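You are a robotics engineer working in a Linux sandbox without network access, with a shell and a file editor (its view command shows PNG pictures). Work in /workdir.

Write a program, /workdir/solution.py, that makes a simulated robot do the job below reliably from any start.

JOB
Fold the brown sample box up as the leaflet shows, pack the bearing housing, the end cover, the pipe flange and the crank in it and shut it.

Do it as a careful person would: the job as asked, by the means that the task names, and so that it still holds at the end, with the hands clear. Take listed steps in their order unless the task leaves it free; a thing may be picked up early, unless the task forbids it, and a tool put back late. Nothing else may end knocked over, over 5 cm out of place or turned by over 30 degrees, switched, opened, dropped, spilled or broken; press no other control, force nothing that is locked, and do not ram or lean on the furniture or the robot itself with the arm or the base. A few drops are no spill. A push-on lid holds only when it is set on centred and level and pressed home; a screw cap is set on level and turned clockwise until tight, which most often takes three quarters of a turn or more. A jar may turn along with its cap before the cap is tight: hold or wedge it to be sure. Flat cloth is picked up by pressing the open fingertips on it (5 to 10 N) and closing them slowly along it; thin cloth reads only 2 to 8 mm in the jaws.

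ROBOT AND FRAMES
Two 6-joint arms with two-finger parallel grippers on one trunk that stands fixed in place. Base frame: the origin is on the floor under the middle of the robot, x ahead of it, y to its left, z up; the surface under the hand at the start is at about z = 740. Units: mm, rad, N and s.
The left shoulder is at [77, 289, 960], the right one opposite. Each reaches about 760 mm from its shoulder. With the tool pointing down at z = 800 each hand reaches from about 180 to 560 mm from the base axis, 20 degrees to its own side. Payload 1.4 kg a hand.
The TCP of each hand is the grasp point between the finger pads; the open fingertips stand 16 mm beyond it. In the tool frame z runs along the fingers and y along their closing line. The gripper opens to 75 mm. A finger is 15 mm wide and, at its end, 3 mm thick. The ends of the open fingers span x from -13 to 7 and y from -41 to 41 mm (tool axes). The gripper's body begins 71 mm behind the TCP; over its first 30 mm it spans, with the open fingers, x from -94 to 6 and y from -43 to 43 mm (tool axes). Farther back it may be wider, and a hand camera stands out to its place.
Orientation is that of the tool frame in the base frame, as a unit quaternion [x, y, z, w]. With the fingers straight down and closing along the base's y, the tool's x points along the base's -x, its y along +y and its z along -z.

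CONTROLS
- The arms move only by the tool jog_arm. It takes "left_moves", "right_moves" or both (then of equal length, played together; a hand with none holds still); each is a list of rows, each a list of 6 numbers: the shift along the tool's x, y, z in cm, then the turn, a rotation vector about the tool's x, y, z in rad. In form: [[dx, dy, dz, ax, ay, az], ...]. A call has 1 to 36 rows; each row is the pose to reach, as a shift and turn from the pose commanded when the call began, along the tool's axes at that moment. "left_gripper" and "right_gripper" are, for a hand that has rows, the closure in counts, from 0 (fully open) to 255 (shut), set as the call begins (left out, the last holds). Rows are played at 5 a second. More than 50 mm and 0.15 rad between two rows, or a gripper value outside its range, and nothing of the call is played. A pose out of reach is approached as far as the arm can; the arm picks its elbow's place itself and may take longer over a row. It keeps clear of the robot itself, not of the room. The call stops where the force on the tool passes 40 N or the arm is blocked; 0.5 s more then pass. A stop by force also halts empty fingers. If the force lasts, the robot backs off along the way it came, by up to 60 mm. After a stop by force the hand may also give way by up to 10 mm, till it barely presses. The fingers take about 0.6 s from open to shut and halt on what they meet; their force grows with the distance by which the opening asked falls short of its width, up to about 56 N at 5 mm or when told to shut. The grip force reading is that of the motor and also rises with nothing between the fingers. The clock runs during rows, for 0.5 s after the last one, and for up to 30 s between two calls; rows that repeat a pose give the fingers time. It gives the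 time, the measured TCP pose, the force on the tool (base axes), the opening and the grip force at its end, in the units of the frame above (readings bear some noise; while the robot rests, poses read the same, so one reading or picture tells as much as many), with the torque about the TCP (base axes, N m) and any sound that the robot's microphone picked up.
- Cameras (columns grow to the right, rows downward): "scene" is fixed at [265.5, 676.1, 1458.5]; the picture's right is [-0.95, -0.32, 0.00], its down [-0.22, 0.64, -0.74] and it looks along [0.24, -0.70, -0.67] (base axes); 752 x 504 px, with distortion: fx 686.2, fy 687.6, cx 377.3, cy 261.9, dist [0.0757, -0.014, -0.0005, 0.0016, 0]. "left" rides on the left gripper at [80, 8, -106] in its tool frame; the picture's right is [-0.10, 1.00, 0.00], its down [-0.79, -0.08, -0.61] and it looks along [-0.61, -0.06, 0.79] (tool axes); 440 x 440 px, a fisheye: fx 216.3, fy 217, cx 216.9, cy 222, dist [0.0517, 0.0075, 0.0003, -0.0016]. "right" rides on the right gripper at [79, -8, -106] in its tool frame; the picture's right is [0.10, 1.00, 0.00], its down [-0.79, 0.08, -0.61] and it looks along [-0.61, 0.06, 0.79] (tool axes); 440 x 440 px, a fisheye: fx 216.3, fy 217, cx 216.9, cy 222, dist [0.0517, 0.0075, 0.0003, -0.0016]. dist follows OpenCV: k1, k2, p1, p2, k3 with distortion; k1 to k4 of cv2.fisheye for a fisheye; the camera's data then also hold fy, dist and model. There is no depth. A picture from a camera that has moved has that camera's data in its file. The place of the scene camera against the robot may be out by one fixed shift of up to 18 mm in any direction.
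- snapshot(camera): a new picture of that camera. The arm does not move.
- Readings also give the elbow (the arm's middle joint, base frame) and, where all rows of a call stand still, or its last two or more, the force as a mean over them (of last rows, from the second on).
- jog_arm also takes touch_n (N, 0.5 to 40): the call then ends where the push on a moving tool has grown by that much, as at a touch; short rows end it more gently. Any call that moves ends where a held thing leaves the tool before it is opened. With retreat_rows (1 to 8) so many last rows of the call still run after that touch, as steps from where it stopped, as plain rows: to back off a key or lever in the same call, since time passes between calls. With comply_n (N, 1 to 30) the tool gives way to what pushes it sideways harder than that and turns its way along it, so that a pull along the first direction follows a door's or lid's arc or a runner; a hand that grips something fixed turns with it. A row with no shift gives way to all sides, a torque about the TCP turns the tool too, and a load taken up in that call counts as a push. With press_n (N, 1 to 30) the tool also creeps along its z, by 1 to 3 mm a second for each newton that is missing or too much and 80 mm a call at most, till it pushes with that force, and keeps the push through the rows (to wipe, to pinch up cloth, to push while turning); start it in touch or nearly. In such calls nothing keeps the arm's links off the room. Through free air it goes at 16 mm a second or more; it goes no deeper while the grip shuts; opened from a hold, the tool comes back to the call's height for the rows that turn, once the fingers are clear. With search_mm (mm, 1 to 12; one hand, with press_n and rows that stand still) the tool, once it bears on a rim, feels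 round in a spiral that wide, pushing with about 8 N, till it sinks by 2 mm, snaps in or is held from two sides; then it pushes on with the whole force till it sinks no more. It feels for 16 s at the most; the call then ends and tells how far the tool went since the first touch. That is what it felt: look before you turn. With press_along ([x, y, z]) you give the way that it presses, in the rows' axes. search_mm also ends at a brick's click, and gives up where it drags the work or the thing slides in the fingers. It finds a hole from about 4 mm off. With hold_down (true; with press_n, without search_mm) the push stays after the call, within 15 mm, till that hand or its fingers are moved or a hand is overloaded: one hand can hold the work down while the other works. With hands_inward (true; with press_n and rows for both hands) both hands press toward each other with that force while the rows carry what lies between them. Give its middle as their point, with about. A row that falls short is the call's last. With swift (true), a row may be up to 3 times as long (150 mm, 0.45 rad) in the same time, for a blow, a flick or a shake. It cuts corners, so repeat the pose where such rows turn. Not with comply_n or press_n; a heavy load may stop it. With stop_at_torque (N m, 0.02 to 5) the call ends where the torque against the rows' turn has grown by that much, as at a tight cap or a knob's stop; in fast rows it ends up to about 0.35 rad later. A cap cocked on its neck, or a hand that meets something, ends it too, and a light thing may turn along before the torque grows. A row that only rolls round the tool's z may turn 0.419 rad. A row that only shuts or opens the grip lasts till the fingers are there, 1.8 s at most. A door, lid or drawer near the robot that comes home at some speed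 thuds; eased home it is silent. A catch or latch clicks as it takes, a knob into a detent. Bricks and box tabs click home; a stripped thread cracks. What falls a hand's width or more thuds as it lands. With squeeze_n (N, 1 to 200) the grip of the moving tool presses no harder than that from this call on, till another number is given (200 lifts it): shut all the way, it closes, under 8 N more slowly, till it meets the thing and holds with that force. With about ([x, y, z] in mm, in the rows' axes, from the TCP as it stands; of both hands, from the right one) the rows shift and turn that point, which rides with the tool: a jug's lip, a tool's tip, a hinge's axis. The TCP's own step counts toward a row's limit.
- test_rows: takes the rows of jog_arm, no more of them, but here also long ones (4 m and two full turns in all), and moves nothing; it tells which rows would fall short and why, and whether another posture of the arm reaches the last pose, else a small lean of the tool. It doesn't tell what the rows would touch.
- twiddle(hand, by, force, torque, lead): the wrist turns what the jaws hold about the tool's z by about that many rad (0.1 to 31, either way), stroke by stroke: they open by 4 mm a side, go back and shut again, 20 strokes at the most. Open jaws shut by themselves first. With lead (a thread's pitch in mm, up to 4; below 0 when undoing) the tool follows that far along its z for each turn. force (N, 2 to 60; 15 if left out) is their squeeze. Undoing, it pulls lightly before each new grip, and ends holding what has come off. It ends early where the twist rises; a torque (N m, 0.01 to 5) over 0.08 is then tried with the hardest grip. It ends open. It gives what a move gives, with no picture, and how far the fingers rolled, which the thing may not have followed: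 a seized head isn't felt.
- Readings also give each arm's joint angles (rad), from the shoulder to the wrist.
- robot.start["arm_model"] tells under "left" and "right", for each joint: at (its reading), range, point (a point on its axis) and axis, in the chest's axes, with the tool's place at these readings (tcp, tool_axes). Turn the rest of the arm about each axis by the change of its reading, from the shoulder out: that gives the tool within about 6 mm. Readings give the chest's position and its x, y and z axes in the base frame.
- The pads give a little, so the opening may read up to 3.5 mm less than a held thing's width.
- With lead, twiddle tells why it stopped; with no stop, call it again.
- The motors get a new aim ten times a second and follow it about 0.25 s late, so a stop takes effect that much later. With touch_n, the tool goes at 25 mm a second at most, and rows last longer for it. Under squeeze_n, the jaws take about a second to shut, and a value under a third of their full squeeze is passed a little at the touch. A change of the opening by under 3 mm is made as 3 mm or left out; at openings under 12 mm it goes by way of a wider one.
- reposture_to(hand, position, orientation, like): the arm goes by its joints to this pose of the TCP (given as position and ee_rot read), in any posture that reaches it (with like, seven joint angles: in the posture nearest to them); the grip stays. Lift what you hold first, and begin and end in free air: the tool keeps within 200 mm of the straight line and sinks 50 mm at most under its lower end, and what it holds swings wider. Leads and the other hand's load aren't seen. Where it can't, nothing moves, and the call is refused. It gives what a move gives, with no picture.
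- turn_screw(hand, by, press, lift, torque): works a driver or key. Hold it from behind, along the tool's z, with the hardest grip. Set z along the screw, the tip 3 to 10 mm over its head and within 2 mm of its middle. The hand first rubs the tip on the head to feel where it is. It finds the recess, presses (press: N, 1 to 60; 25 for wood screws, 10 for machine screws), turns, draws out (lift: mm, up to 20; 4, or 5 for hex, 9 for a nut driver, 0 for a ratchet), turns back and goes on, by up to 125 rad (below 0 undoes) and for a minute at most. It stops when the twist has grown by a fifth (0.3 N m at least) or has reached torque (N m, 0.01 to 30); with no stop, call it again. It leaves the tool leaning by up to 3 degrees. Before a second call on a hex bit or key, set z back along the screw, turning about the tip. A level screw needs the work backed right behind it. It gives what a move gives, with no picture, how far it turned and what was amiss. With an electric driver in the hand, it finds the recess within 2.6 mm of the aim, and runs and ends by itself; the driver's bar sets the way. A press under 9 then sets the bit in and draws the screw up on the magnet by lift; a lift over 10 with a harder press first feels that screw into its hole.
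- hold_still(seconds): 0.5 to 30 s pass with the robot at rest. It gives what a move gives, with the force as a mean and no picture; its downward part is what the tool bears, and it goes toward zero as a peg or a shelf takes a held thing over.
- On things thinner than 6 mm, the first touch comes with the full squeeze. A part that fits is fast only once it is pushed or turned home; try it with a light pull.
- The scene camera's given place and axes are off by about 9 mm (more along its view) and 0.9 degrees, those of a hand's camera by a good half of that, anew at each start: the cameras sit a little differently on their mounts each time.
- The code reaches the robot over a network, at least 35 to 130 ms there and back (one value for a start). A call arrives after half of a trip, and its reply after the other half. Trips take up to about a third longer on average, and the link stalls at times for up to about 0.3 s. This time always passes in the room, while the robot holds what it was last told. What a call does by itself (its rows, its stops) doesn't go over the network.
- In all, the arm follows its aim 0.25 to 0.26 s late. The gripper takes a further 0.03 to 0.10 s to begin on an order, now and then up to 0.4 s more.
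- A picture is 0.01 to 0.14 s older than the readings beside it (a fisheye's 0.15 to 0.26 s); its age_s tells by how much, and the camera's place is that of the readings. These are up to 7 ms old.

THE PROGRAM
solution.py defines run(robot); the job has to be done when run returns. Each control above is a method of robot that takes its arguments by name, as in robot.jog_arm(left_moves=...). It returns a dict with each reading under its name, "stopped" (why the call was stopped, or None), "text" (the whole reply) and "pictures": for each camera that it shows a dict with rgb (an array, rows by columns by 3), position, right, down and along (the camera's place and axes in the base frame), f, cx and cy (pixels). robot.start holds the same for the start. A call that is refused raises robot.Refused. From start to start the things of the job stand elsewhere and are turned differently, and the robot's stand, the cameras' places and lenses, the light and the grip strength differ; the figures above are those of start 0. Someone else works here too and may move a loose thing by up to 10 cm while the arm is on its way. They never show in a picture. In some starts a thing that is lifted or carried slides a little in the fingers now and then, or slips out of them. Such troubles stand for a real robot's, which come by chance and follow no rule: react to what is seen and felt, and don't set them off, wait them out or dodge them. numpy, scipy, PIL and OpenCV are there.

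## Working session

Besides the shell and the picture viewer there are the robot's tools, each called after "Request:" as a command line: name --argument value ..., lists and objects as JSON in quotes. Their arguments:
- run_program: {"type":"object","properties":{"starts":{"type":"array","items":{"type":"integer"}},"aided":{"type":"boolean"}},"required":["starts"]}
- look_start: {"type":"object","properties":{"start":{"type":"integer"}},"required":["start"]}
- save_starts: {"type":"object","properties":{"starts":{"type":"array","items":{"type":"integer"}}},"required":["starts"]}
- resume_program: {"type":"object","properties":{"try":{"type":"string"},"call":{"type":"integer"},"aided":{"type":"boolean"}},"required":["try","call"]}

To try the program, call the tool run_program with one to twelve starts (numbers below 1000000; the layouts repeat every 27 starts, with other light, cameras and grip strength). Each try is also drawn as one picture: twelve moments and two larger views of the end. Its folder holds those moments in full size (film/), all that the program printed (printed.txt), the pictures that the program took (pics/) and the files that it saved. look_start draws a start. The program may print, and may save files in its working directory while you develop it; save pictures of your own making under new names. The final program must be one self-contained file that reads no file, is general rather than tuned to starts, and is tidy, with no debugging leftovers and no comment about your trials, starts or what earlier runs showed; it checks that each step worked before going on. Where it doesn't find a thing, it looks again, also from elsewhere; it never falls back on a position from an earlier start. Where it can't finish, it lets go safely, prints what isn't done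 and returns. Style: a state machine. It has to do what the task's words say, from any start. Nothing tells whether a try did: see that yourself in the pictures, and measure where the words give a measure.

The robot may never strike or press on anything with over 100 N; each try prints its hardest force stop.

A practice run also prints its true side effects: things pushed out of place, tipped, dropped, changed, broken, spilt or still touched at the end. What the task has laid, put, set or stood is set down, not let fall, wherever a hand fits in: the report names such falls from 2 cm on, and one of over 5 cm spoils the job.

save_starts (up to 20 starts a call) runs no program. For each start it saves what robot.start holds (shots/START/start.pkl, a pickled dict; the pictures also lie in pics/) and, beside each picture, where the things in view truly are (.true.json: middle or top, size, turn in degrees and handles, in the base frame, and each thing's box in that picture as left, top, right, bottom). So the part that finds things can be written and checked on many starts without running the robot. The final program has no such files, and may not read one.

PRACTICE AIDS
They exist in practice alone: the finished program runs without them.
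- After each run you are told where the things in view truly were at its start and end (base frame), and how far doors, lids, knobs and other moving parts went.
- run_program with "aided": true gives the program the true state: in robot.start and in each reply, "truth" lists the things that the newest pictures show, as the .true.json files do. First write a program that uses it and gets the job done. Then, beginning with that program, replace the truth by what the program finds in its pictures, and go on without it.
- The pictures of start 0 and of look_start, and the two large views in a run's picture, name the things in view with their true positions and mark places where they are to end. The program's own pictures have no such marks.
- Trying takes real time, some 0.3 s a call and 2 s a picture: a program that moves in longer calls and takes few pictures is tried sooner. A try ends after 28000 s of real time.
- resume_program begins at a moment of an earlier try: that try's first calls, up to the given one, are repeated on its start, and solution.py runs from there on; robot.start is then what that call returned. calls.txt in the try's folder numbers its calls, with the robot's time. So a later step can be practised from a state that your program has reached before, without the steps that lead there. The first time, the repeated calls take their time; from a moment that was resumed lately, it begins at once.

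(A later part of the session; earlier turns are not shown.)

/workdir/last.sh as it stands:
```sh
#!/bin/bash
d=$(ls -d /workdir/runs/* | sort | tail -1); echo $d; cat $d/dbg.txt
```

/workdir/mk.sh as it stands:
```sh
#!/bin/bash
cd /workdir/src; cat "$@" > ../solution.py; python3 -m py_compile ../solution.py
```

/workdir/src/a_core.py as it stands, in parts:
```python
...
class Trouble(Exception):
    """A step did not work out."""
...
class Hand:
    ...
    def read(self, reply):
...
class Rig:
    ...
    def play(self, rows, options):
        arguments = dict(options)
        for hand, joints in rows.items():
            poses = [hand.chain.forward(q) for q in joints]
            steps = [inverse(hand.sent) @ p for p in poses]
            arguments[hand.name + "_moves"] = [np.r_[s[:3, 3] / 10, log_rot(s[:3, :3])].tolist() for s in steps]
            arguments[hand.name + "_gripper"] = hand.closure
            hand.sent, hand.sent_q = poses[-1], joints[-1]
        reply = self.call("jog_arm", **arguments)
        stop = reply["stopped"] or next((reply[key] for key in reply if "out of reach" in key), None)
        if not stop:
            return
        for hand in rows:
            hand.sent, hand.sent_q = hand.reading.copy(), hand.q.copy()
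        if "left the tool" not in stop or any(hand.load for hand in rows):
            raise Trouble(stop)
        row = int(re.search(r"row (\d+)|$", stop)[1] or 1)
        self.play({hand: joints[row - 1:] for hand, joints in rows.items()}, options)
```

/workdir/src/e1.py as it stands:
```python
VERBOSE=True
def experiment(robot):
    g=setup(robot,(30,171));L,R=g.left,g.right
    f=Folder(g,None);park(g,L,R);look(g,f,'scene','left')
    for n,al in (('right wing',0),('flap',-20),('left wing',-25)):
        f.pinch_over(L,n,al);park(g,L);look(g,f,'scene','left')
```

Request:
resume_program --try "030_start3" --call 171 --aided true

```text
start 3: the program ran to its end; ended at 393 s after 60 calls; force stops 0; side effects: none; picture: runs/031_start3/film.png
truly, at the start (base frame, mm): brown sample box middle [411.0, -25.0, 741.0], turned -83.0 degrees; bearing housing middle [277.0, 190.0, 751.0], turned -87.0 degrees; brown sample box inside top [413.0, -25.0, 743.0], turned -83.0 degrees; end cover middle [433.0, 278.0, 751.0], turned 3.0 degrees; pipe flange middle [459.0, -294.0, 752.0], turned -11.0 degrees; crank middle [296.0, -242.0, 751.0], turned 163.0 degrees; brown sample box right front ear middle [330.0, -153.0, 741.0], turned to 0.0 degrees (shut 90.0, open 0.0); brown sample box wall top middle [293.0, -40.0, 741.0], turned to 0.0 degrees (shut 90.0, open 0.0); brown sample box inner wall middle [271.0, -43.0, 741.0], turned to 0.0 degrees (shut 90.0, open 0.0); brown sample box front wall middle [316.0, -38.0, 741.0], turned to -0.0 degrees (shut 90.0, open 0.0); brown sample box right side middle [426.0, -140.0, 741.0], turned to 0.0 degrees (shut 90.0, open 0.0); brown sample box left front ear middle [299.0, 77.0, 741.0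], turned to 0.0 degrees (shut 90.0, open 0.0); brown sample box left side middle [396.0, 90.0, 741.0], turned to 0.0 degrees (shut 90.0, open 0.0); brown sample box right back ear middle [521.0, -127.0, 741.0], turned to 0.0 degrees (shut 90.0, open 0.0); brown sample box back wall middle [507.0, -12.0, 741.0], turned to -0.0 degrees (shut 90.0, open 0.0); brown sample box left back ear middle [491.0, 102.0, 741.0], turned to 0.0 degrees (shut 90.0, open 0.0)
truly, at the end (base frame, mm): brown sample box middle [388.0, -52.0, 742.0], turned -1.0 degrees; bearing housing middle [238.0, 188.0, 751.0], turned -97.0 degrees; brown sample box inside top [388.0, -50.0, 743.0], turned -1.0 degrees; end cover middle [433.0, 278.0, 751.0], turned 3.0 degrees; pipe flange middle [459.0, -294.0, 752.0], turned -11.0 degrees; crank middle [296.0, -242.0, 751.0], turned 163.0 degrees; brown sample box lid flap middle [390.0, 222.0, 742.0], turned to 0.2 degrees (shut 90.0, open 0.0); brown sample box wall top middle [387.0, -125.0, 781.0], turned to 81.9 degrees (shut 90.0, open 0.0); brown sample box left lid wing middle [283.0, 139.0, 742.0], turned to 0.3 degrees (shut 90.0, open 0.0); brown sample box front wall middle [387.0, -128.0, 761.0], turned to 89.3 degrees (shut 90.0, open 0.0); brown sample box inner wall middle [387.0, -121.0, 762.0], turned to 96.9 degrees (shut 90.0, open 0.0); brown sample box lid middle [390.0, 136.0, 741.0], turned to 0.0 degrees (shut 90.0, open 0.0); brown sample box left side middle [292.0, -51.0, 761.0], turned to 90.4 degrees (shut 90.0, open 0.0); brown sample box left back ear middle [315.0, 23.0, 761.0], turned to 88.4 degrees (shut 90.0, open 0.0); brown sample box right lid wing middle [496.0, 137.0, 742.0], turned to 0.3 degrees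 (shut 90.0, open 0.0); brown sample box back wall middle [389.0, 45.0, 742.0], turned to -0.0 degrees (shut 90.0, open 0.0)
truly, parts that move: brown sample box right front ear turns from 90 (shut) to 0 (open) degrees: 0 at the start, 0 to 0 on the way, 0 at the end; brown sample box wall top turns from 90 (shut) to 0 (open) degrees: 0 at the start, 0 to 82.4 on the way, 81.9 at the end; brown sample box inner wall turns from 90 (shut) to 0 (open) degrees: 0 at the start, 0 to 108.8 on the way, 96.9 at the end; brown sample box front wall turns from 90 (shut) to 0 (open) degrees: -0 at the start, -0 to 89.9 on the way, 89.3 at the end; brown sample box right side turns from 90 (shut) to 0 (open) degrees: 0 at the start, 0 to 90 on the way, 90 at the end; brown sample box left front ear turns from 90 (shut) to 0 (open) degrees: 0 at the start, 0 to 89.5 on the way, 89.5 at the end; brown sample box left side turns from 90 (shut) to 0 (open) degrees: 0 at the start, 0 to 90.4 on the way, 90.4 at the end; brown sample box right back ear turns from 90 (shut) to 0 (open) degrees: 0 at the start, 0 to 79.3 on the way, 79.2 at the end
```

```bash
cd /workdir; ./last.sh | cut -c1-130
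```

```text
/workdir/runs/031_start3
177 touch l [106. 166.  21.]  F [  2.6   4.6 -14.7] w56 g0 | RB=79 RS=90 LF=90 LB=88 T=82 F=89 | [403. -48.] -2.0 
179 r12 l [ 77. 166.   8.]  F [  5.1   4.8 -17. ] w47 g0 |  | [401. -48.] -1.3 
180 rolled l [ 64. 168.  14.]  F [ 11.2   4.5 -21.7] w44 g0 |  | [397. -46.] -1.3 
181 back l [111. 160.  20.]  F [  3.9   4.7 -16.2] w72 g0 |  | [394. -46.] -0.6 
182 touch l [ 96. 164.   8.]  F [  4.1   4.5 -15.1] w57 g0 |  | [394. -46.] -0.6 
183 r25 l [ 68. 168.  10.]  F [  8.7   4.6 -20.9] w32 g0 |  | [391. -45.] -0.7 
184 r33 l [ 64. 167.  11.]  F [ 11.3   4.3 -23.2] w31 g0 |  | [391. -45.] -0.8 
185 w22 l [ 61. 167.   9.]  F [ 11.6   4.1 -24.1] w23 g0 |  | [390. -45.] -0.7 
186 w16 l [ 59. 167.   8.]  F [ 11.7   4.1 -24.7] w16 g0 |  | [390. -45.] -0.7 
187 w12 l [ 56. 168.   6.]  F [ 11.6   4.2 -24.6] w12 g0 |  | [390. -44.] -1.0 
188 peak l [ 56. 168.   6.]  F [ 11.6   4.2 -24.6] w12 g0 |  | [390. -44.] -1.0 
189 open l [ 87. 169.  27.]  F [ 12.8   3.9 -17.8] w50 g0 |  | [385. -44.] -0.3 
190 done l [127. 169. 100.]  F [  3.4   4.3 -14.3] w60 g0 | I=97 | [385. -44.] -0.4 
196 touch l [ -4. 236.  16.]  F [ -0.2   3.8 -17.2] w56 g0 |  | [385. -44.] -0.4 
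198 r12 l [ -3. 227.  16.]  F [  0.2   6.1 -19.7] w46 g0 |  | [385. -44.] -0.4 
199 rolled l [  8. 194.  14.]  F [  0.6   8.4 -17.9] w46 g0 |  | [385. -44.] -0.4 
200 back l [ -7. 238.  13.]  F [ -0.1   5.1 -16.1] w72 g0 |  | [384. -45.] -0.4 
201 touch l [ -6. 231.  15.]  F [  0.    5.1 -19.1] w50 g0 |  | [384. -45.] -0.4 
202 r25 l [  3. 203.  15.]  F [  0.5   7.5 -18.8] w32 g0 |  | [384. -45.] -0.4 
203 r33 l [  9. 184.   9.]  F [  0.5   8.1 -18.3] w32 g0 |  | [384. -45.] -0.5 
204 w22 l [ 11. 180.   8.]  F [  0.6   7.6 -19.2] w24 g0 |  | [384. -46.] -0.3 
205 w16 l [  9. 177.   7.]  F [  0.6   7.6 -19.6] w16 g0 |  | [384. -46.] -0.5 
206 w12 l [ 10. 175.   6.]  F [  0.6   7.5 -19.8] w12 g0 |  | [384. -46.] -0.5 
207 peak l [ 10. 175.   6.]  F [  0.6   7.5 -19.8] w12 g0 |  | [384. -46.] -0.5 
208 open l [  5. 211.  27.]  F [  0.5   8.8 -16. ] w50 g0 |  | [383. -53.] -0.4 
209 done l [ -1. 238.  81.]  F [ -0.3   3.  -16.4] w60 g0 |  | [383. -53.] -0.4 
215 touch l [-89. 142.  26.]  F [  4.2   3.  -29.4] w54 g0 | LS=90 | [383. -53.] -0.4 
217 r12 l [-79. 137.  25.]  F [ -1.2   3.4 -25.3] w45 g0 |  | [383. -53.] -0.5 
218 rolled l [-31. 125.  18.]  F [ -4.4   3.9 -20.7] w45 g0 |  | [383. -53.] -0.3 
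219 back l [-90. 142.  27.]  F [  1.1   3.1 -27.5] w72 g0 |  | [384. -52.] -0.5 
220 touch l [-83. 139.  27.]  F [  0.5   3.2 -27.8] w56 g0 |  | [384. -52.] -0.5 
221 r25 l [-44. 130.  22.]  F [ -3.3   3.6 -22.1] w32 g0 |  | [384. -52.] -0.4 
222 r33 l [-22. 124.  11.]  F [ -3.9   4.1 -19.5] w29 g0 |  | [384. -52.] -0.4 
223 w22 l [-18. 124.   9.]  F [ -3.5   4.  -20.2] w22 g0 |  | [385. -52.] -0.3 
224 w16 l [-16. 123.   8.]  F [ -3.2   4.2 -20.2] w15 g0 |  | [384. -52.] -0.2 
225 w12 l [-14. 123.   8.]  F [ -3.2   4.1 -20.5] w12 g0 |  | [384. -52.] -0.3 
226 peak l [-14. 123.   8.]  F [ -3.2   4.1 -20.5] w12 g0 |  | [385. -52.] -0.3 
227 open l [-48. 135.  32.]  F [ -5.2   4.3 -18.8] w50 g0 |  | [388. -52.] -0.5 
228 done l [-74. 149.  89.]  F [  3.7   2.9 -22.2] w60 g0 |  | [388. -52.] -0.6 
```

```bash
cd /workdir
python3 - <<'E'
s=open('src/a_core.py').read()
a=s.index("        for hand in rows:\n            hand.sent, hand.sent_q = hand.reading.copy()")
s=s[:a]+'''        row = int(re.search(r"row (\\d+)|$", stop)[1] or 1)
        count = max(map(len, rows.values()))
        rest = {hand: rows.get(hand, [hand.sent_q] * count)[row - 1:] for hand in self.hands.values()}
        for hand in self.hands.values() if reply["stopped"] else rows:
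            hand.sent, hand.sent_q = hand.reading.copy(), hand.q.copy()
        if "left the tool" not in stop or any(hand.load for hand in rows):
            raise Trouble(stop)
        self.play(rest, options)
'''
open('src/a_core.py','w').write(s)
E
sed -i 's/    f=Folder(g,None);park/    g.reposture(L,shifted(L.pose,(0,0,40)));f=Folder(g,None);park/' src/e1.py; ./mk.sh a_core.py b_box.py c_ops.py x_dev.py e1.py
```

```text
(no output)
```

Request:
resume_program --try "030_start3" --call 171 --aided true

```text
start 3: the program ran to its end; ended at 396 s after 61 calls; force stops 0; side effects: none; picture: runs/032_start3/film.png
truly, at the start (base frame, mm): brown sample box middle [411.0, -25.0, 741.0], turned -83.0 degrees; bearing housing middle [277.0, 190.0, 751.0], turned -87.0 degrees; brown sample box inside top [413.0, -25.0, 743.0], turned -83.0 degrees; end cover middle [433.0, 278.0, 751.0], turned 3.0 degrees; pipe flange middle [459.0, -294.0, 752.0], turned -11.0 degrees; crank middle [296.0, -242.0, 751.0], turned 163.0 degrees; brown sample box right front ear middle [330.0, -153.0, 741.0], turned to 0.0 degrees (shut 90.0, open 0.0); brown sample box wall top middle [293.0, -40.0, 741.0], turned to 0.0 degrees (shut 90.0, open 0.0); brown sample box inner wall middle [271.0, -43.0, 741.0], turned to 0.0 degrees (shut 90.0, open 0.0); brown sample box front wall middle [316.0, -38.0, 741.0], turned to -0.0 degrees (shut 90.0, open 0.0); brown sample box right side middle [426.0, -140.0, 741.0], turned to 0.0 degrees (shut 90.0, open 0.0); brown sample box left front ear middle [299.0, 77.0, 741.0], turned to 0.0 degrees (shut 90.0, open 0.0); brown sample box left side middle [396.0, 90.0, 741.0], turned to 0.0 degrees (shut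 90.0, open 0.0); brown sample box right back ear middle [521.0, -127.0, 741.0], turned to 0.0 degrees (shut 90.0, open 0.0); brown sample box back wall middle [507.0, -12.0, 741.0], turned to -0.0 degrees (shut 90.0, open 0.0); brown sample box left back ear middle [491.0, 102.0, 741.0], turned to 0.0 degrees (shut 90.0, open 0.0)
truly, at the end (base frame, mm): brown sample box middle [390.0, -47.0, 742.0], turned -2.0 degrees; bearing housing middle [250.0, 188.0, 751.0], turned -98.0 degrees; brown sample box inside top [390.0, -46.0, 743.0], turned -2.0 degrees; end cover middle [433.0, 278.0, 751.0], turned 3.0 degrees; pipe flange middle [459.0, -294.0, 752.0], turned -11.0 degrees; crank middle [296.0, -242.0, 751.0], turned 163.0 degrees; brown sample box lid flap middle [400.0, 226.0, 742.0], turned to 0.2 degrees (shut 90.0, open 0.0); brown sample box left lid wing middle [290.0, 146.0, 742.0], turned to 0.4 degrees (shut 90.0, open 0.0); brown sample box wall top middle [387.0, -121.0, 781.0], turned to 81.9 degrees (shut 90.0, open 0.0); brown sample box front wall middle [387.0, -124.0, 761.0], turned to 89.3 degrees (shut 90.0, open 0.0); brown sample box inner wall middle [388.0, -117.0, 762.0], turned to 96.9 degrees (shut 90.0, open 0.0); brown sample box lid middle [397.0, 140.0, 742.0], turned to 0.1 degrees (shut 90.0, open 0.0); brown sample box left side middle [294.0, -44.0, 761.0], turned to 90.4 degrees (shut 90.0, open 0.0); brown sample box left back ear middle [319.0, 29.0, 761.0], turned to 88.3 degrees (shut 90.0, open 0.0); brown sample box back wall middle [393.0, 49.0, 742.0], turned to -0.1 degrees (shut 90.0, open 0.0); brown sample box right lid wing middle [503.0, 139.0, 742.0], turned to 0.8 degrees (shut 90.0, open 0.0)
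truly, parts that move: brown sample box right front ear turns from 90 (shut) to 0 (open) degrees: 0 at the start, 0 to 0 on the way, 0 at the end; brown sample box wall top turns from 90 (shut) to 0 (open) degrees: 0 at the start, 0 to 81.9 on the way, 81.9 at the end; brown sample box inner wall turns from 90 (shut) to 0 (open) degrees: 0 at the start, 0 to 97 on the way, 96.9 at the end; brown sample box front wall turns from 90 (shut) to 0 (open) degrees: -0 at the start, -0 to 89.3 on the way, 89.3 at the end; brown sample box right side turns from 90 (shut) to 0 (open) degrees: 0 at the start, 0 to 90 on the way, 90 at the end; brown sample box left front ear turns from 90 (shut) to 0 (open) degrees: 0 at the start, 0 to 89.5 on the way, 89.5 at the end; brown sample box left side turns from 90 (shut) to 0 (open) degrees: 0 at the start, 0 to 90.4 on the way, 90.4 at the end; brown sample box right back ear turns from 90 (shut) to 0 (open) degrees: 0 at the start, 0 to 79.2 on the way, 79.1 at the end
```

```bash
cd /workdir; ./last.sh | cut -c1-130
```

```text
/workdir/runs/032_start3
178 touch l [ 92. 197.  -0.]  F [ 0.7 -0.1 -8.1] w62 g5 | RW=1 RB=79 RS=90 T=82 LB=88 F=89 | [404. -48.] -2.2 
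180 r12 l [ 84. 196.   4.]  F [  1.1   0.3 -13.3] w44 g0 | RW=0 | [404. -48.] -2.5 
181 rolled l [ 78. 197.  12.]  F [ -2.3  -0.2 -10.1] w44 g0 |  | [404. -48.] -2.5 
182 back l [ 98. 196.   4.]  F [ -0.   -0.1 -10.3] w72 g0 |  | [404. -48.] -2.2 
183 touch l [ 90. 196.   4.]  F [  0.6   0.  -11.9] w55 g0 |  | [405. -48.] -2.5 
184 r25 l [ 76. 196.   8.]  F [ -1.8   0.  -10.6] w32 g0 |  | [407. -48.] -2.7 
185 r33 l [ 72. 196.   8.]  F [-3.6 -0.3 -9.9] w32 g0 |  | [404. -49.] -2.6 
186 w22 l [ 68. 196.   5.]  F [-4.2 -0.5 -9.7] w22 g0 |  | [404. -49.] -2.6 
187 w16 l [ 67. 195.   4.]  F [ -4.   -0.4 -10.8] w17 g0 |  | [403. -49.] -2.6 
188 w12 l [ 64. 195.   2.]  F [ -4.3  -0.3 -10.5] w12 g0 |  | [403. -49.] -2.6 
189 peak l [ 64. 195.   2.]  F [ -4.3  -0.3 -10.5] w12 g0 |  | [403. -49.] -2.6 
190 open l [ 83. 196.  16.]  F [ 1.1  0.5 -8.1] w50 g0 |  | [396. -49.] -1.8 
191 done l [ 96. 196.  54.]  F [-0.2  0.2 -0.9] w60 g0 | I=97 | [395. -49.] -1.8 
197 touch l [-18. 260.   0.]  F [-0.   0.8 -9.2] w61 g6 |  | [396. -48.] -1.9 
199 r12 l [-19. 254.   6.]  F [ -0.1   1.9 -13.1] w48 g0 |  | [396. -47.] -1.9 
200 rolled l [-19. 247.  13.]  F [  0.1  -0.3 -12.3] w44 g0 |  | [396. -46.] -1.9 
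201 back l [-18. 266.   6.]  F [ -0.2   0.2 -12.1] w72 g0 |  | [396. -46.] -1.9 
202 touch l [-21. 258.   4.]  F [ -0.3   0.6 -12.3] w55 g0 |  | [396. -44.] -2.2 
203 r25 l [-20. 243.   8.]  F [ -0.2  -0.1 -12.1] w31 g0 |  | [396. -42.] -2.2 
204 r33 l [-21. 241.   9.]  F [ -0.4  -1.8 -12.5] w30 g0 |  | [396. -42.] -2.2 
205 w22 l [-21. 237.   7.]  F [ -0.2  -2.4 -12.7] w21 g0 |  | [396. -42.] -2.2 
206 w16 l [-21. 235.   5.]  F [  0.   -2.7 -12.5] w16 g0 |  | [396. -42.] -2.2 
207 w12 l [-21. 233.   4.]  F [ -0.1  -2.7 -12.8] w11 g0 |  | [396. -42.] -2.2 
208 peak l [-21. 233.   4.]  F [ -0.1  -2.7 -12.8] w11 g0 |  | [396. -42.] -2.2 
209 open l [-19. 250.  17.]  F [-0.5 -1.7 -7.5] w49 g0 |  | [395. -45.] -1.9 
210 done l [-20. 249.  51.]  F [0.1 0.  0.9] w60 g0 |  | [395. -47.] -2.2 
216 touch l [-91. 171.   1.]  F [-0.6  0.3 -9.9] w64 g5 | LS=90 | [394. -47.] -2.0 
218 r12 l [-84. 172.   6.]  F [ -2.   -0.2 -13.8] w47 g0 |  | [393. -47.] -1.9 
219 rolled l [-78. 173.  14.]  F [ -0.5  -0.3 -13.9] w43 g0 |  | [393. -47.] -1.9 
220 back l [-97. 172.   6.]  F [ -0.5   0.6 -13.3] w72 g0 |  | [393. -47.] -1.9 
221 touch l [-90. 172.   5.]  F [ -1.    0.4 -13.7] w55 g0 |  | [391. -47.] -1.9 
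222 r25 l [-76. 172.   8.]  F [ -0.5   0.  -13.1] w32 g0 |  | [389. -48.] -2.0 
223 r33 l [-74. 173.  10.]  F [  0.7   0.1 -13.4] w32 g0 |  | [389. -48.] -2.0 
224 w22 l [-69. 173.   8.]  F [  1.2   0.2 -14. ] w22 g0 |  | [389. -48.] -1.8 
225 w16 l [-67. 173.   6.]  F [  1.4   0.2 -14.2] w17 g0 |  | [389. -48.] -1.8 
226 w12 l [-65. 173.   5.]  F [  1.5   0.2 -13.8] w12 g0 |  | [389. -48.] -1.5 
227 peak l [-64. 173.   5.]  F [  1.5   0.2 -14.2] w12 g0 |  | [389. -48.] -1.5 
228 open l [-80. 173.  18.]  F [ 1.5  0.6 -7.4] w49 g0 |  | [389. -48.] -1.5 
229 done l [-79. 173.  51.]  F [-0.1 -0.   1.5] w60 g0 |  | [390. -47.] -2.1 
```

```bash
cd /workdir && ls && wc -l src/*.py && cat mk.sh last.sh
```

```text
__pycache__
cam0.py
dev.py
fit0.py
geo0.py
geo1.py
kin0.py
kin1.py
kin2.py
last.sh
lg.py
mk.sh
mont.py
pics
runs
shots
solution.py
src
st0.py
start0
stiff.py
v
  340 src/a_core.py
   78 src/b_box.py
  292 src/c_ops.py
    6 src/e1.py
   21 src/x_cal.py
   61 src/x_dev.py
   64 src/x_lib.py
  862 total
#!/bin/bash
cd /workdir/src; cat "$@" > ../solution.py; python3 -m py_compile ../solution.py
#!/bin/bash
d=$(ls -d /workdir/runs/* | sort | tail -1); echo $d; cat $d/dbg.txt
```

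```bash
cd /workdir && cat src/a_core.py src/b_box.py
```

```text
"""Folds the brown sample box as its leaflet shows, packs four parts in it and shuts it.

Lengths are in mm; angles are in degrees unless they belong to a joint. Poses are 4x4 matrices.
"""
import itertools
import re

import cv2
import numpy as np
from scipy import ndimage, optimize
from scipy.spatial.transform import Rotation

SIDES = ("left", "right")
STIFFNESS = np.array([80.0, 80, 80, 10, 10, 10])    # N m/rad, from the shoulder to the wrist
FRICTION = np.array([0.5, 0.8, 0.8, 0.1, 0.1, 0.1])  # N m
TIP = np.array([0.0, 0, 16])                        # the end of the shut fingers, in the tool's frame
WRIST = np.array([-44.0, 0, -167])                  # where the last two joints' axes meet
SPAN = 75.0                                         # the widest opening
TABLE = 740.0


class Trouble(Exception):
    """A step did not work out."""


# ---------------------------------------------------------------- geometry

def vec(*values):
    return np.array(values, float)


def unit(v):
    v = np.asarray(v, float)
    return v / np.linalg.norm(v, axis=-1, keepdims=True)


def sind(a):
    return np.sin(np.radians(a))


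def cosd(a):
    return np.cos(np.radians(a))


def wrap(a, period=360.0):
    return (a + period / 2) % period - period / 2


def exp_rot(v):
    return cv2.Rodrigues(np.asarray(v, float))[0]


def log_rot(r):
    w = vec(r[2, 1] - r[1, 2], r[0, 2] - r[2, 0], r[1, 0] - r[0, 1]) / 2
    s, c = np.linalg.norm(w), (np.trace(r) - 1) / 2
    if c < -0.99:
        return Rotation.from_matrix(r).as_rotvec()
    return w * (np.arctan2(s, c) / s if s > 1e-9 else 1.0)


def turn(axis, degrees):
    return exp_rot(unit(axis) * np.radians(degrees))


def rot_x(a):
    return turn((1, 0, 0), a)


def rot_y(a):
    return turn((0, 1, 0), a)


def rot_z(a):
    return turn((0, 0, 1), a)


def pose(position=(0, 0, 0), rotation=None):
    t = np.eye(4)
    t[:3, 3] = position
    if rotation is not None:
        t[:3, :3] = rotation
    return t


def nudge(x):
    """The pose of a shift (mm) and a rotation vector (degrees)."""
    return pose(x[:3], exp_rot(np.radians(x[3:6])))


def inverse(t):
    return pose(-t[:3, :3].T @ t[:3, 3], t[:3, :3].T)


def apply(t, points):
    return np.asarray(points, float) @ t[:3, :3].T + t[:3, 3]


def shifted(t, shift):
    return pose(t[:3, 3] + shift, t[:3, :3])


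def orthonormal(r):
    u, _, v = np.linalg.svd(r)
    return u @ v


def blend(a, b, s):
    r = a[:3, :3] @ exp_rot(s * log_rot(a[:3, :3].T @ b[:3, :3]))
    return pose(a[:3, 3] + s * (b[:3, 3] - a[:3, 3]), r)


def gap(a, b):
    """Distance (mm) and angle (degrees) between two poses."""
    return (np.linalg.norm(a[:3, 3] - b[:3, 3]),
            np.degrees(np.linalg.norm(log_rot(a[:3, :3].T @ b[:3, :3]))))


def heading(v):
    return np.degrees(np.arctan2(v[1], v[0]))


def pointing_down(facing):
    """Tool axes with the fingers down and the camera's side toward the given heading."""
    return rot_z(facing) @ np.diag([1.0, -1.0, -1.0])


# ---------------------------------------------------------------- arms

class Chain:
    """The nominal kinematics of one arm."""

    def __init__(self, model, chest):
        used = [i for i, axis in enumerate(model["axis"]) if np.any(axis)]
        self.used = used
        self.at = np.array(model["at"])[used]
        self.low, self.high = np.array(model["range"])[used].T
        self.axes = unit(np.array(model["axis"])[used])
        self.points = np.array(model["point"])[used] + chest
        self.tool = pose(np.add(model["tcp"], chest), orthonormal(np.transpose(model["tool_axes"])))
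        self.shoulder = self.points[0]

    def frames(self, q):
        """The tool's pose with each joint's axis and a point on it."""
        r, t = np.eye(3), np.zeros(3)
        axes, points = np.empty((6, 3)), np.empty((6, 3))
        for i in range(6):
            axes[i], points[i] = r @ self.axes[i], r @ self.points[i] + t
            r = r @ exp_rot(self.axes[i] * (q[i] - self.at[i]))
            t = points[i] - r @ self.points[i]
        return pose(t, r) @ self.tool, axes, points

    def forward(self, q):
        return self.frames(q)[0]

    def jacobian(self, q):
        tool, axes, points = self.frames(q)
        return tool, np.vstack([np.cross(axes, tool[:3, 3] - points).T, axes.T])

    def guess(self, target):
        """Rough joint angles for a pose with the fingers more or less down."""
        def bearings(tool):
            wrist = apply(tool, WRIST) - self.shoulder
            return heading(wrist), wrap(heading(tool[:3, 0]) - heading(-wrist))
        q = self.at.copy()
        q[1:5] = 0.7, 1.4, 1.0, np.pi / 2
        swing, roll = np.radians(np.subtract(bearings(target), bearings(self.tool)))
        q[0] += swing * np.sign(self.axes[0, 2])
        q[5] += roll * np.sign(self.axes[5, 2])
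        return q

    def solve(self, target, seed):
        """Joint angles for a pose, near the seed and regardless of limits; None if too far."""
        q = np.array(seed, float)
        for _ in range(40):
            tool, jac = self.jacobian(q)
            error = np.r_[target[:3, 3] - tool[:3, 3], 200 * log_rot(target[:3, :3] @ tool[:3, :3].T)]
            if np.abs(error).max() < 0.02:
                return q
            jac[3:] *= 200
            step = np.linalg.solve(jac.T @ jac + 4 * np.eye(6), jac.T @ error)
            q += step * min(1.0, 0.5 / np.abs(step).max())
        return None

    def margin(self, q):
        return -1.0 if q is None else float(np.minimum(q - self.low, self.high - q).min())


class Hand:
    """One arm: its readings, what it was last told, and how far its readings are off."""

    def __init__(self, name, start):
        self.name = name
        self.sign = 1 if name == "left" else -1
        self.chain = Chain(start["arm_model"][name], np.array(start["chest position"]))
        self.offsets = np.zeros(6)
        self.shift = np.zeros(3)
        self.mount = np.eye(4)
        self.closure = 0
        self.load = None
        self.q = None
        self.travel = np.zeros(6)
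        self.read(start)
        self.sent, self.sent_q = self.reading.copy(), self.q.copy()

    def read(self, reply):
        name = self.name
        self.reading = pose(reply[name + "_position"], Rotation.from_quat(reply[name + "_ee_rot"]).as_matrix())
        q = np.array(reply[name + "_joint angles"])[self.chain.used]
        if self.q is not None:
            self.travel = np.clip(self.travel + (q - self.q) / 0.004, -1, 1)
        self.q = q
        self.width = reply[name + "_gripper_width"]
        self.force = np.array(reply.get(name + "_mean force", reply[name + "_contact_force"]))

    def true_pose(self, q):
        return shifted(self.chain.forward(q + self.offsets), self.shift)

    @property
    def pose(self):
        """Where the tool is."""
        return self.true_pose(self.q)

    @property
    def aim(self):
        """Where the tool would be if nothing held it back."""
        return self.true_pose(self.sent_q)

    def joints_for(self, target, seed=None):
        seed = self.chain.guess(target) if seed is None else seed + self.offsets
        q = self.chain.solve(shifted(target, -self.shift), seed)
        return None if q is None else q - self.offsets

    def ease(self, targets):
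        """How far (rad) the joints stay from their limits at all of these poses."""
        return min(self.chain.margin(self.joints_for(t)) for t in targets)

    def above(self, target, height):
        """Joint angles for the fingertips over a pose, as near to a height above the table as the arm gets."""
        for rise in np.linspace(max(0.0, TABLE + height - apply(target, TIP)[2]), 0, 6):
            q = self.joints_for(shifted(target, (0, 0, rise)))
            if self.chain.margin(q) > 0.02:
                return q
        return None

    def lever(self, q, point):
        """Joint torques (N m) for each newton that a point of the tool exerts."""
        tool, axes, points = self.chain.frames(q + self.offsets)
        return np.cross(axes, apply(tool, point) - points) / 1000

    def pressing(self, target, force, point=TIP):
        """The aim that makes the soft joints exert a force while the tool is at the target."""
        q = self.joints_for(target)
        if q is None:
            raise Trouble(f"the {self.name} hand can't reach {target[:3, 3].round()}")
        return self.true_pose(q + self.lever(q, point) @ force / STIFFNESS)

    def push(self, point=TIP):
        """The force that a point of the tool exerts, told by how far the joints give."""
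        torque = STIFFNESS * (self.sent_q - self.q)
        return np.linalg.lstsq(self.lever(self.q, point) / FRICTION[:, None], torque / FRICTION, rcond=None)[0]


class Rig:
    """Moves the hands through true poses."""

    def __init__(self, robot):
        self.robot = robot
        self.hands = {name: Hand(name, robot.start) for name in SIDES}
        self.left, self.right = self.hands["left"], self.hands["right"]

    def call(self, control, **arguments):
        reply = getattr(self.robot, control)(**arguments)
        if "clock" in reply:
            for hand in self.hands.values():
                hand.read(reply)
        return reply

    def other(self, hand):
        return self.right if hand is self.left else self.left

    def reposture(self, hand, target):
        q = hand.joints_for(target)
        hand.sent, hand.sent_q = hand.chain.forward(q), q
        self.call("reposture_to", hand=hand.name, position=hand.sent[:3, 3].tolist(),
                  orientation=Rotation.from_matrix(hand.sent[:3, :3]).as_quat().tolist())

    def travel(self, targets, height=110.0, **options):
        """Takes hands to their targets by way of a height above the table, swinging the joints."""
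        paths = {}
        for hand, target in targets.items():
            first, last = hand.above(hand.aim, height), hand.above(target, height)
            if last is None:
                raise Trouble(f"the {hand.name} hand can't get to {target[:3, 3].round()}")
            paths[hand] = hand.sent_q if first is None else first, last
        count = max(int(np.abs(last - first).max() / 0.13) + 2 for first, last in paths.values())
        self.move({h: [h.true_pose(q) for q in np.linspace(first, last, count)] + [targets[h]]
                   for h, (first, last) in paths.items()}, step=45, turn_step=8.3, **options)

    def move(self, paths, step=30.0, turn_step=7.0, rest=0, grip=None, **options):
        """Plays the hands' lists of poses together; step is the longest way of one row."""
        paths = {h: [h.aim] + ([p] if isinstance(p, np.ndarray) else list(p)) for h, p in paths.items()}
        count = max(map(len, paths.values()))
        paths = {h: p + p[-1:] * (count - len(p)) for h, p in paths.items()}
        rows = {h: [h.sent_q] for h in paths}
        for i in range(1, count):
            spans = np.array([gap(p[i - 1], p[i]) for p in paths.values()]) / (step, turn_step)
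            parts = int(np.ceil(spans.max() - 1e-2))
            for hand, path in paths.items():
                for k in range(1, parts + 1):
                    target = blend(path[i - 1], path[i], k / parts)
                    q = hand.joints_for(target, rows[hand][-1])
                    if hand.chain.margin(q) < 0.005:
                        raise Trouble(f"the {hand.name} hand can't reach {target[:3, 3].round()}")
                    rows[hand].append(q)
        rows = {h: (r[1:] or r) + r[-1:] * rest for h, r in rows.items()}
        for hand, opening in (grip or {}).items():
            hand.closure = int(np.clip(round(255 * (1 - opening / SPAN)), 0, 255))
        for first in range(0, max(map(len, rows.values())), 36):
            self.play({h: r[first:first + 36] for h, r in rows.items()}, options)

    def play(self, rows, options):
        arguments = dict(options)
        for hand, joints in rows.items():
            poses = [hand.chain.forward(q) for q in joints]
            steps = [inverse(hand.sent) @ p for p in poses]
            arguments[hand.name + "_moves"] = [np.r_[s[:3, 3] / 10, log_rot(s[:3, :3])].tolist() for s in steps]
            arguments[hand.name + "_gripper"] = hand.closure
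            hand.sent, hand.sent_q = poses[-1], joints[-1]
        reply = self.call("jog_arm", **arguments)
        stop = reply["stopped"] or next((reply[key] for key in reply if "out of reach" in key), None)
        if not stop:
            return
        row = int(re.search(r"row (\d+)|$", stop)[1] or 1)
        count = max(map(len, rows.values()))
        rest = {hand: rows.get(hand, [hand.sent_q] * count)[row - 1:] for hand in self.hands.values()}
        for hand in self.hands.values() if reply["stopped"] else rows:
            hand.sent, hand.sent_q = hand.reading.copy(), hand.q.copy()
        if "left the tool" not in stop or any(hand.load for hand in rows):
            raise Trouble(stop)
        self.play(rest, options)


# ---------------------------------------------------------------- the box

CARD = 2.8


class Panel:
    """A piece of the flat blank (x to the box's right, y toward its lid) and the crease it turns about."""

    def __init__(self, parent, outline, crease=(0, 0), inward=0, width=0.0, length=0.0):
        self.parent, self.width, self.length = parent, width, length
        self.outline = np.array(outline, float)
        self.hinge = pose((*crease, CARD / 2), rot_z(inward))

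    def mirrored(self):
        return Panel(self.parent.replace("left", "right"), self.outline[::-1] * (-1, 1),
                     self.hinge[:2, 3] * (-1, 1), 180 - heading(self.hinge[:, 0]), self.width, self.length)


def symmetric(half):
    return half + [(-x, y) for x, y in half[::-1]]


PANELS = {
    "base": Panel(None, symmetric([(96.5, -76.5), (96.5, 76.5)])),
    "left side": Panel("base", [(-96.5, -73), (-96.5, 73), (-135.3, 73), (-135.3, -73)], (-96.5, 0), 0, 38.8, 146),
    "left front ear": Panel("left side", [(-100, -73.1), (-133.7, -73.1), (-133.7, -104), (-124, -123.4),
                                          (-100, -123.4)], (-117, -73.1), 90, 50.3, 34),
    "left back ear": Panel("left side", [(-100, 73.1), (-100, 120.3), (-124, 120.3), (-133.6, 100),
                                         (-133.6, 73.1)], (-117, 73.1), -90, 47.2, 34),
    "front wall": Panel("base", symmetric([(97.7, -115.6), (97.7, -76.5)]), (0, -76.5), 90, 39.1, 195),
    "wall top": Panel("front wall", symmetric([(93.5, -122.5), (93.5, -115.6)]), (0, -115.6), 90, 6.9, 187),
    "inner wall": Panel("wall top", symmetric([(36, -159.2), (36, -162.2), (70.5, -162.2), (70.5, -159.2),
                                               (90.7, -159.2), (90.7, -122.5)]), (0, -122.5), 90, 36.7, 181),
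    "back wall": Panel("base", symmetric([(97, 76.5), (97, 115.6)]), (0, 76.5), -90, 39.1, 194),
    "lid": Panel("back wall", symmetric([(92.5, 115.6), (92.5, 258.8)]), (0, 115.6), -90, 143.2, 185),
    "left wing": Panel("lid", [(-92.1, 121.5), (-92.1, 252.5), (-123.3, 240.5), (-123.3, 157), (-115, 141),
                               (-107, 130), (-100, 124)], (-92.1, 197), 0, 31.2, 131),
    "flap": Panel("lid", symmetric([(87, 258.8), (76, 291.7)]), (0, 258.8), -90, 32.9, 174),
}
PANELS.update({name.replace("left", "right"): panel.mirrored() for name, panel in PANELS.items() if "left" in name})


def crease_moment(angle):
    """What a new crease resists with when it is bent that far, in N mm for each mm of its length."""
    return np.interp(angle, (0, 21, 90, 180), (0, 0.55, 1.0, 1.25))


def springback(peak):
    """Where a crease comes to rest after it was bent that far."""
    return np.interp(peak, (21, 88, 180), (0, 50, 107))


class Box:
    """Where the box lies and how far its creases are folded."""

    def __init__(self, place, angles=None):
        self.place = place
        self.angles = dict.fromkeys(PANELS, 0.0) | (angles or {})

    def bent(self, angles):
        return Box(self.place, self.angles | angles)

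    def hinge(self, name):
        """The frame of a crease: x toward the parent panel, y along the crease, z off the inner face."""
        return self.frame(PANELS[name].parent) @ PANELS[name].hinge

    def leaf(self, name):
        """The crease's frame as it turns with its panel, which lies along -x."""
        return self.hinge(name) @ pose(rotation=rot_y(self.angles[name]))

    def frame(self, name):
        """Carries points of the flat blank to where this panel has them now."""
        return self.place if name == "base" else self.leaf(name) @ inverse(PANELS[name].hinge)

    def point(self, x, y, z=0.0):
        return apply(self.place, (x, y, z))
```

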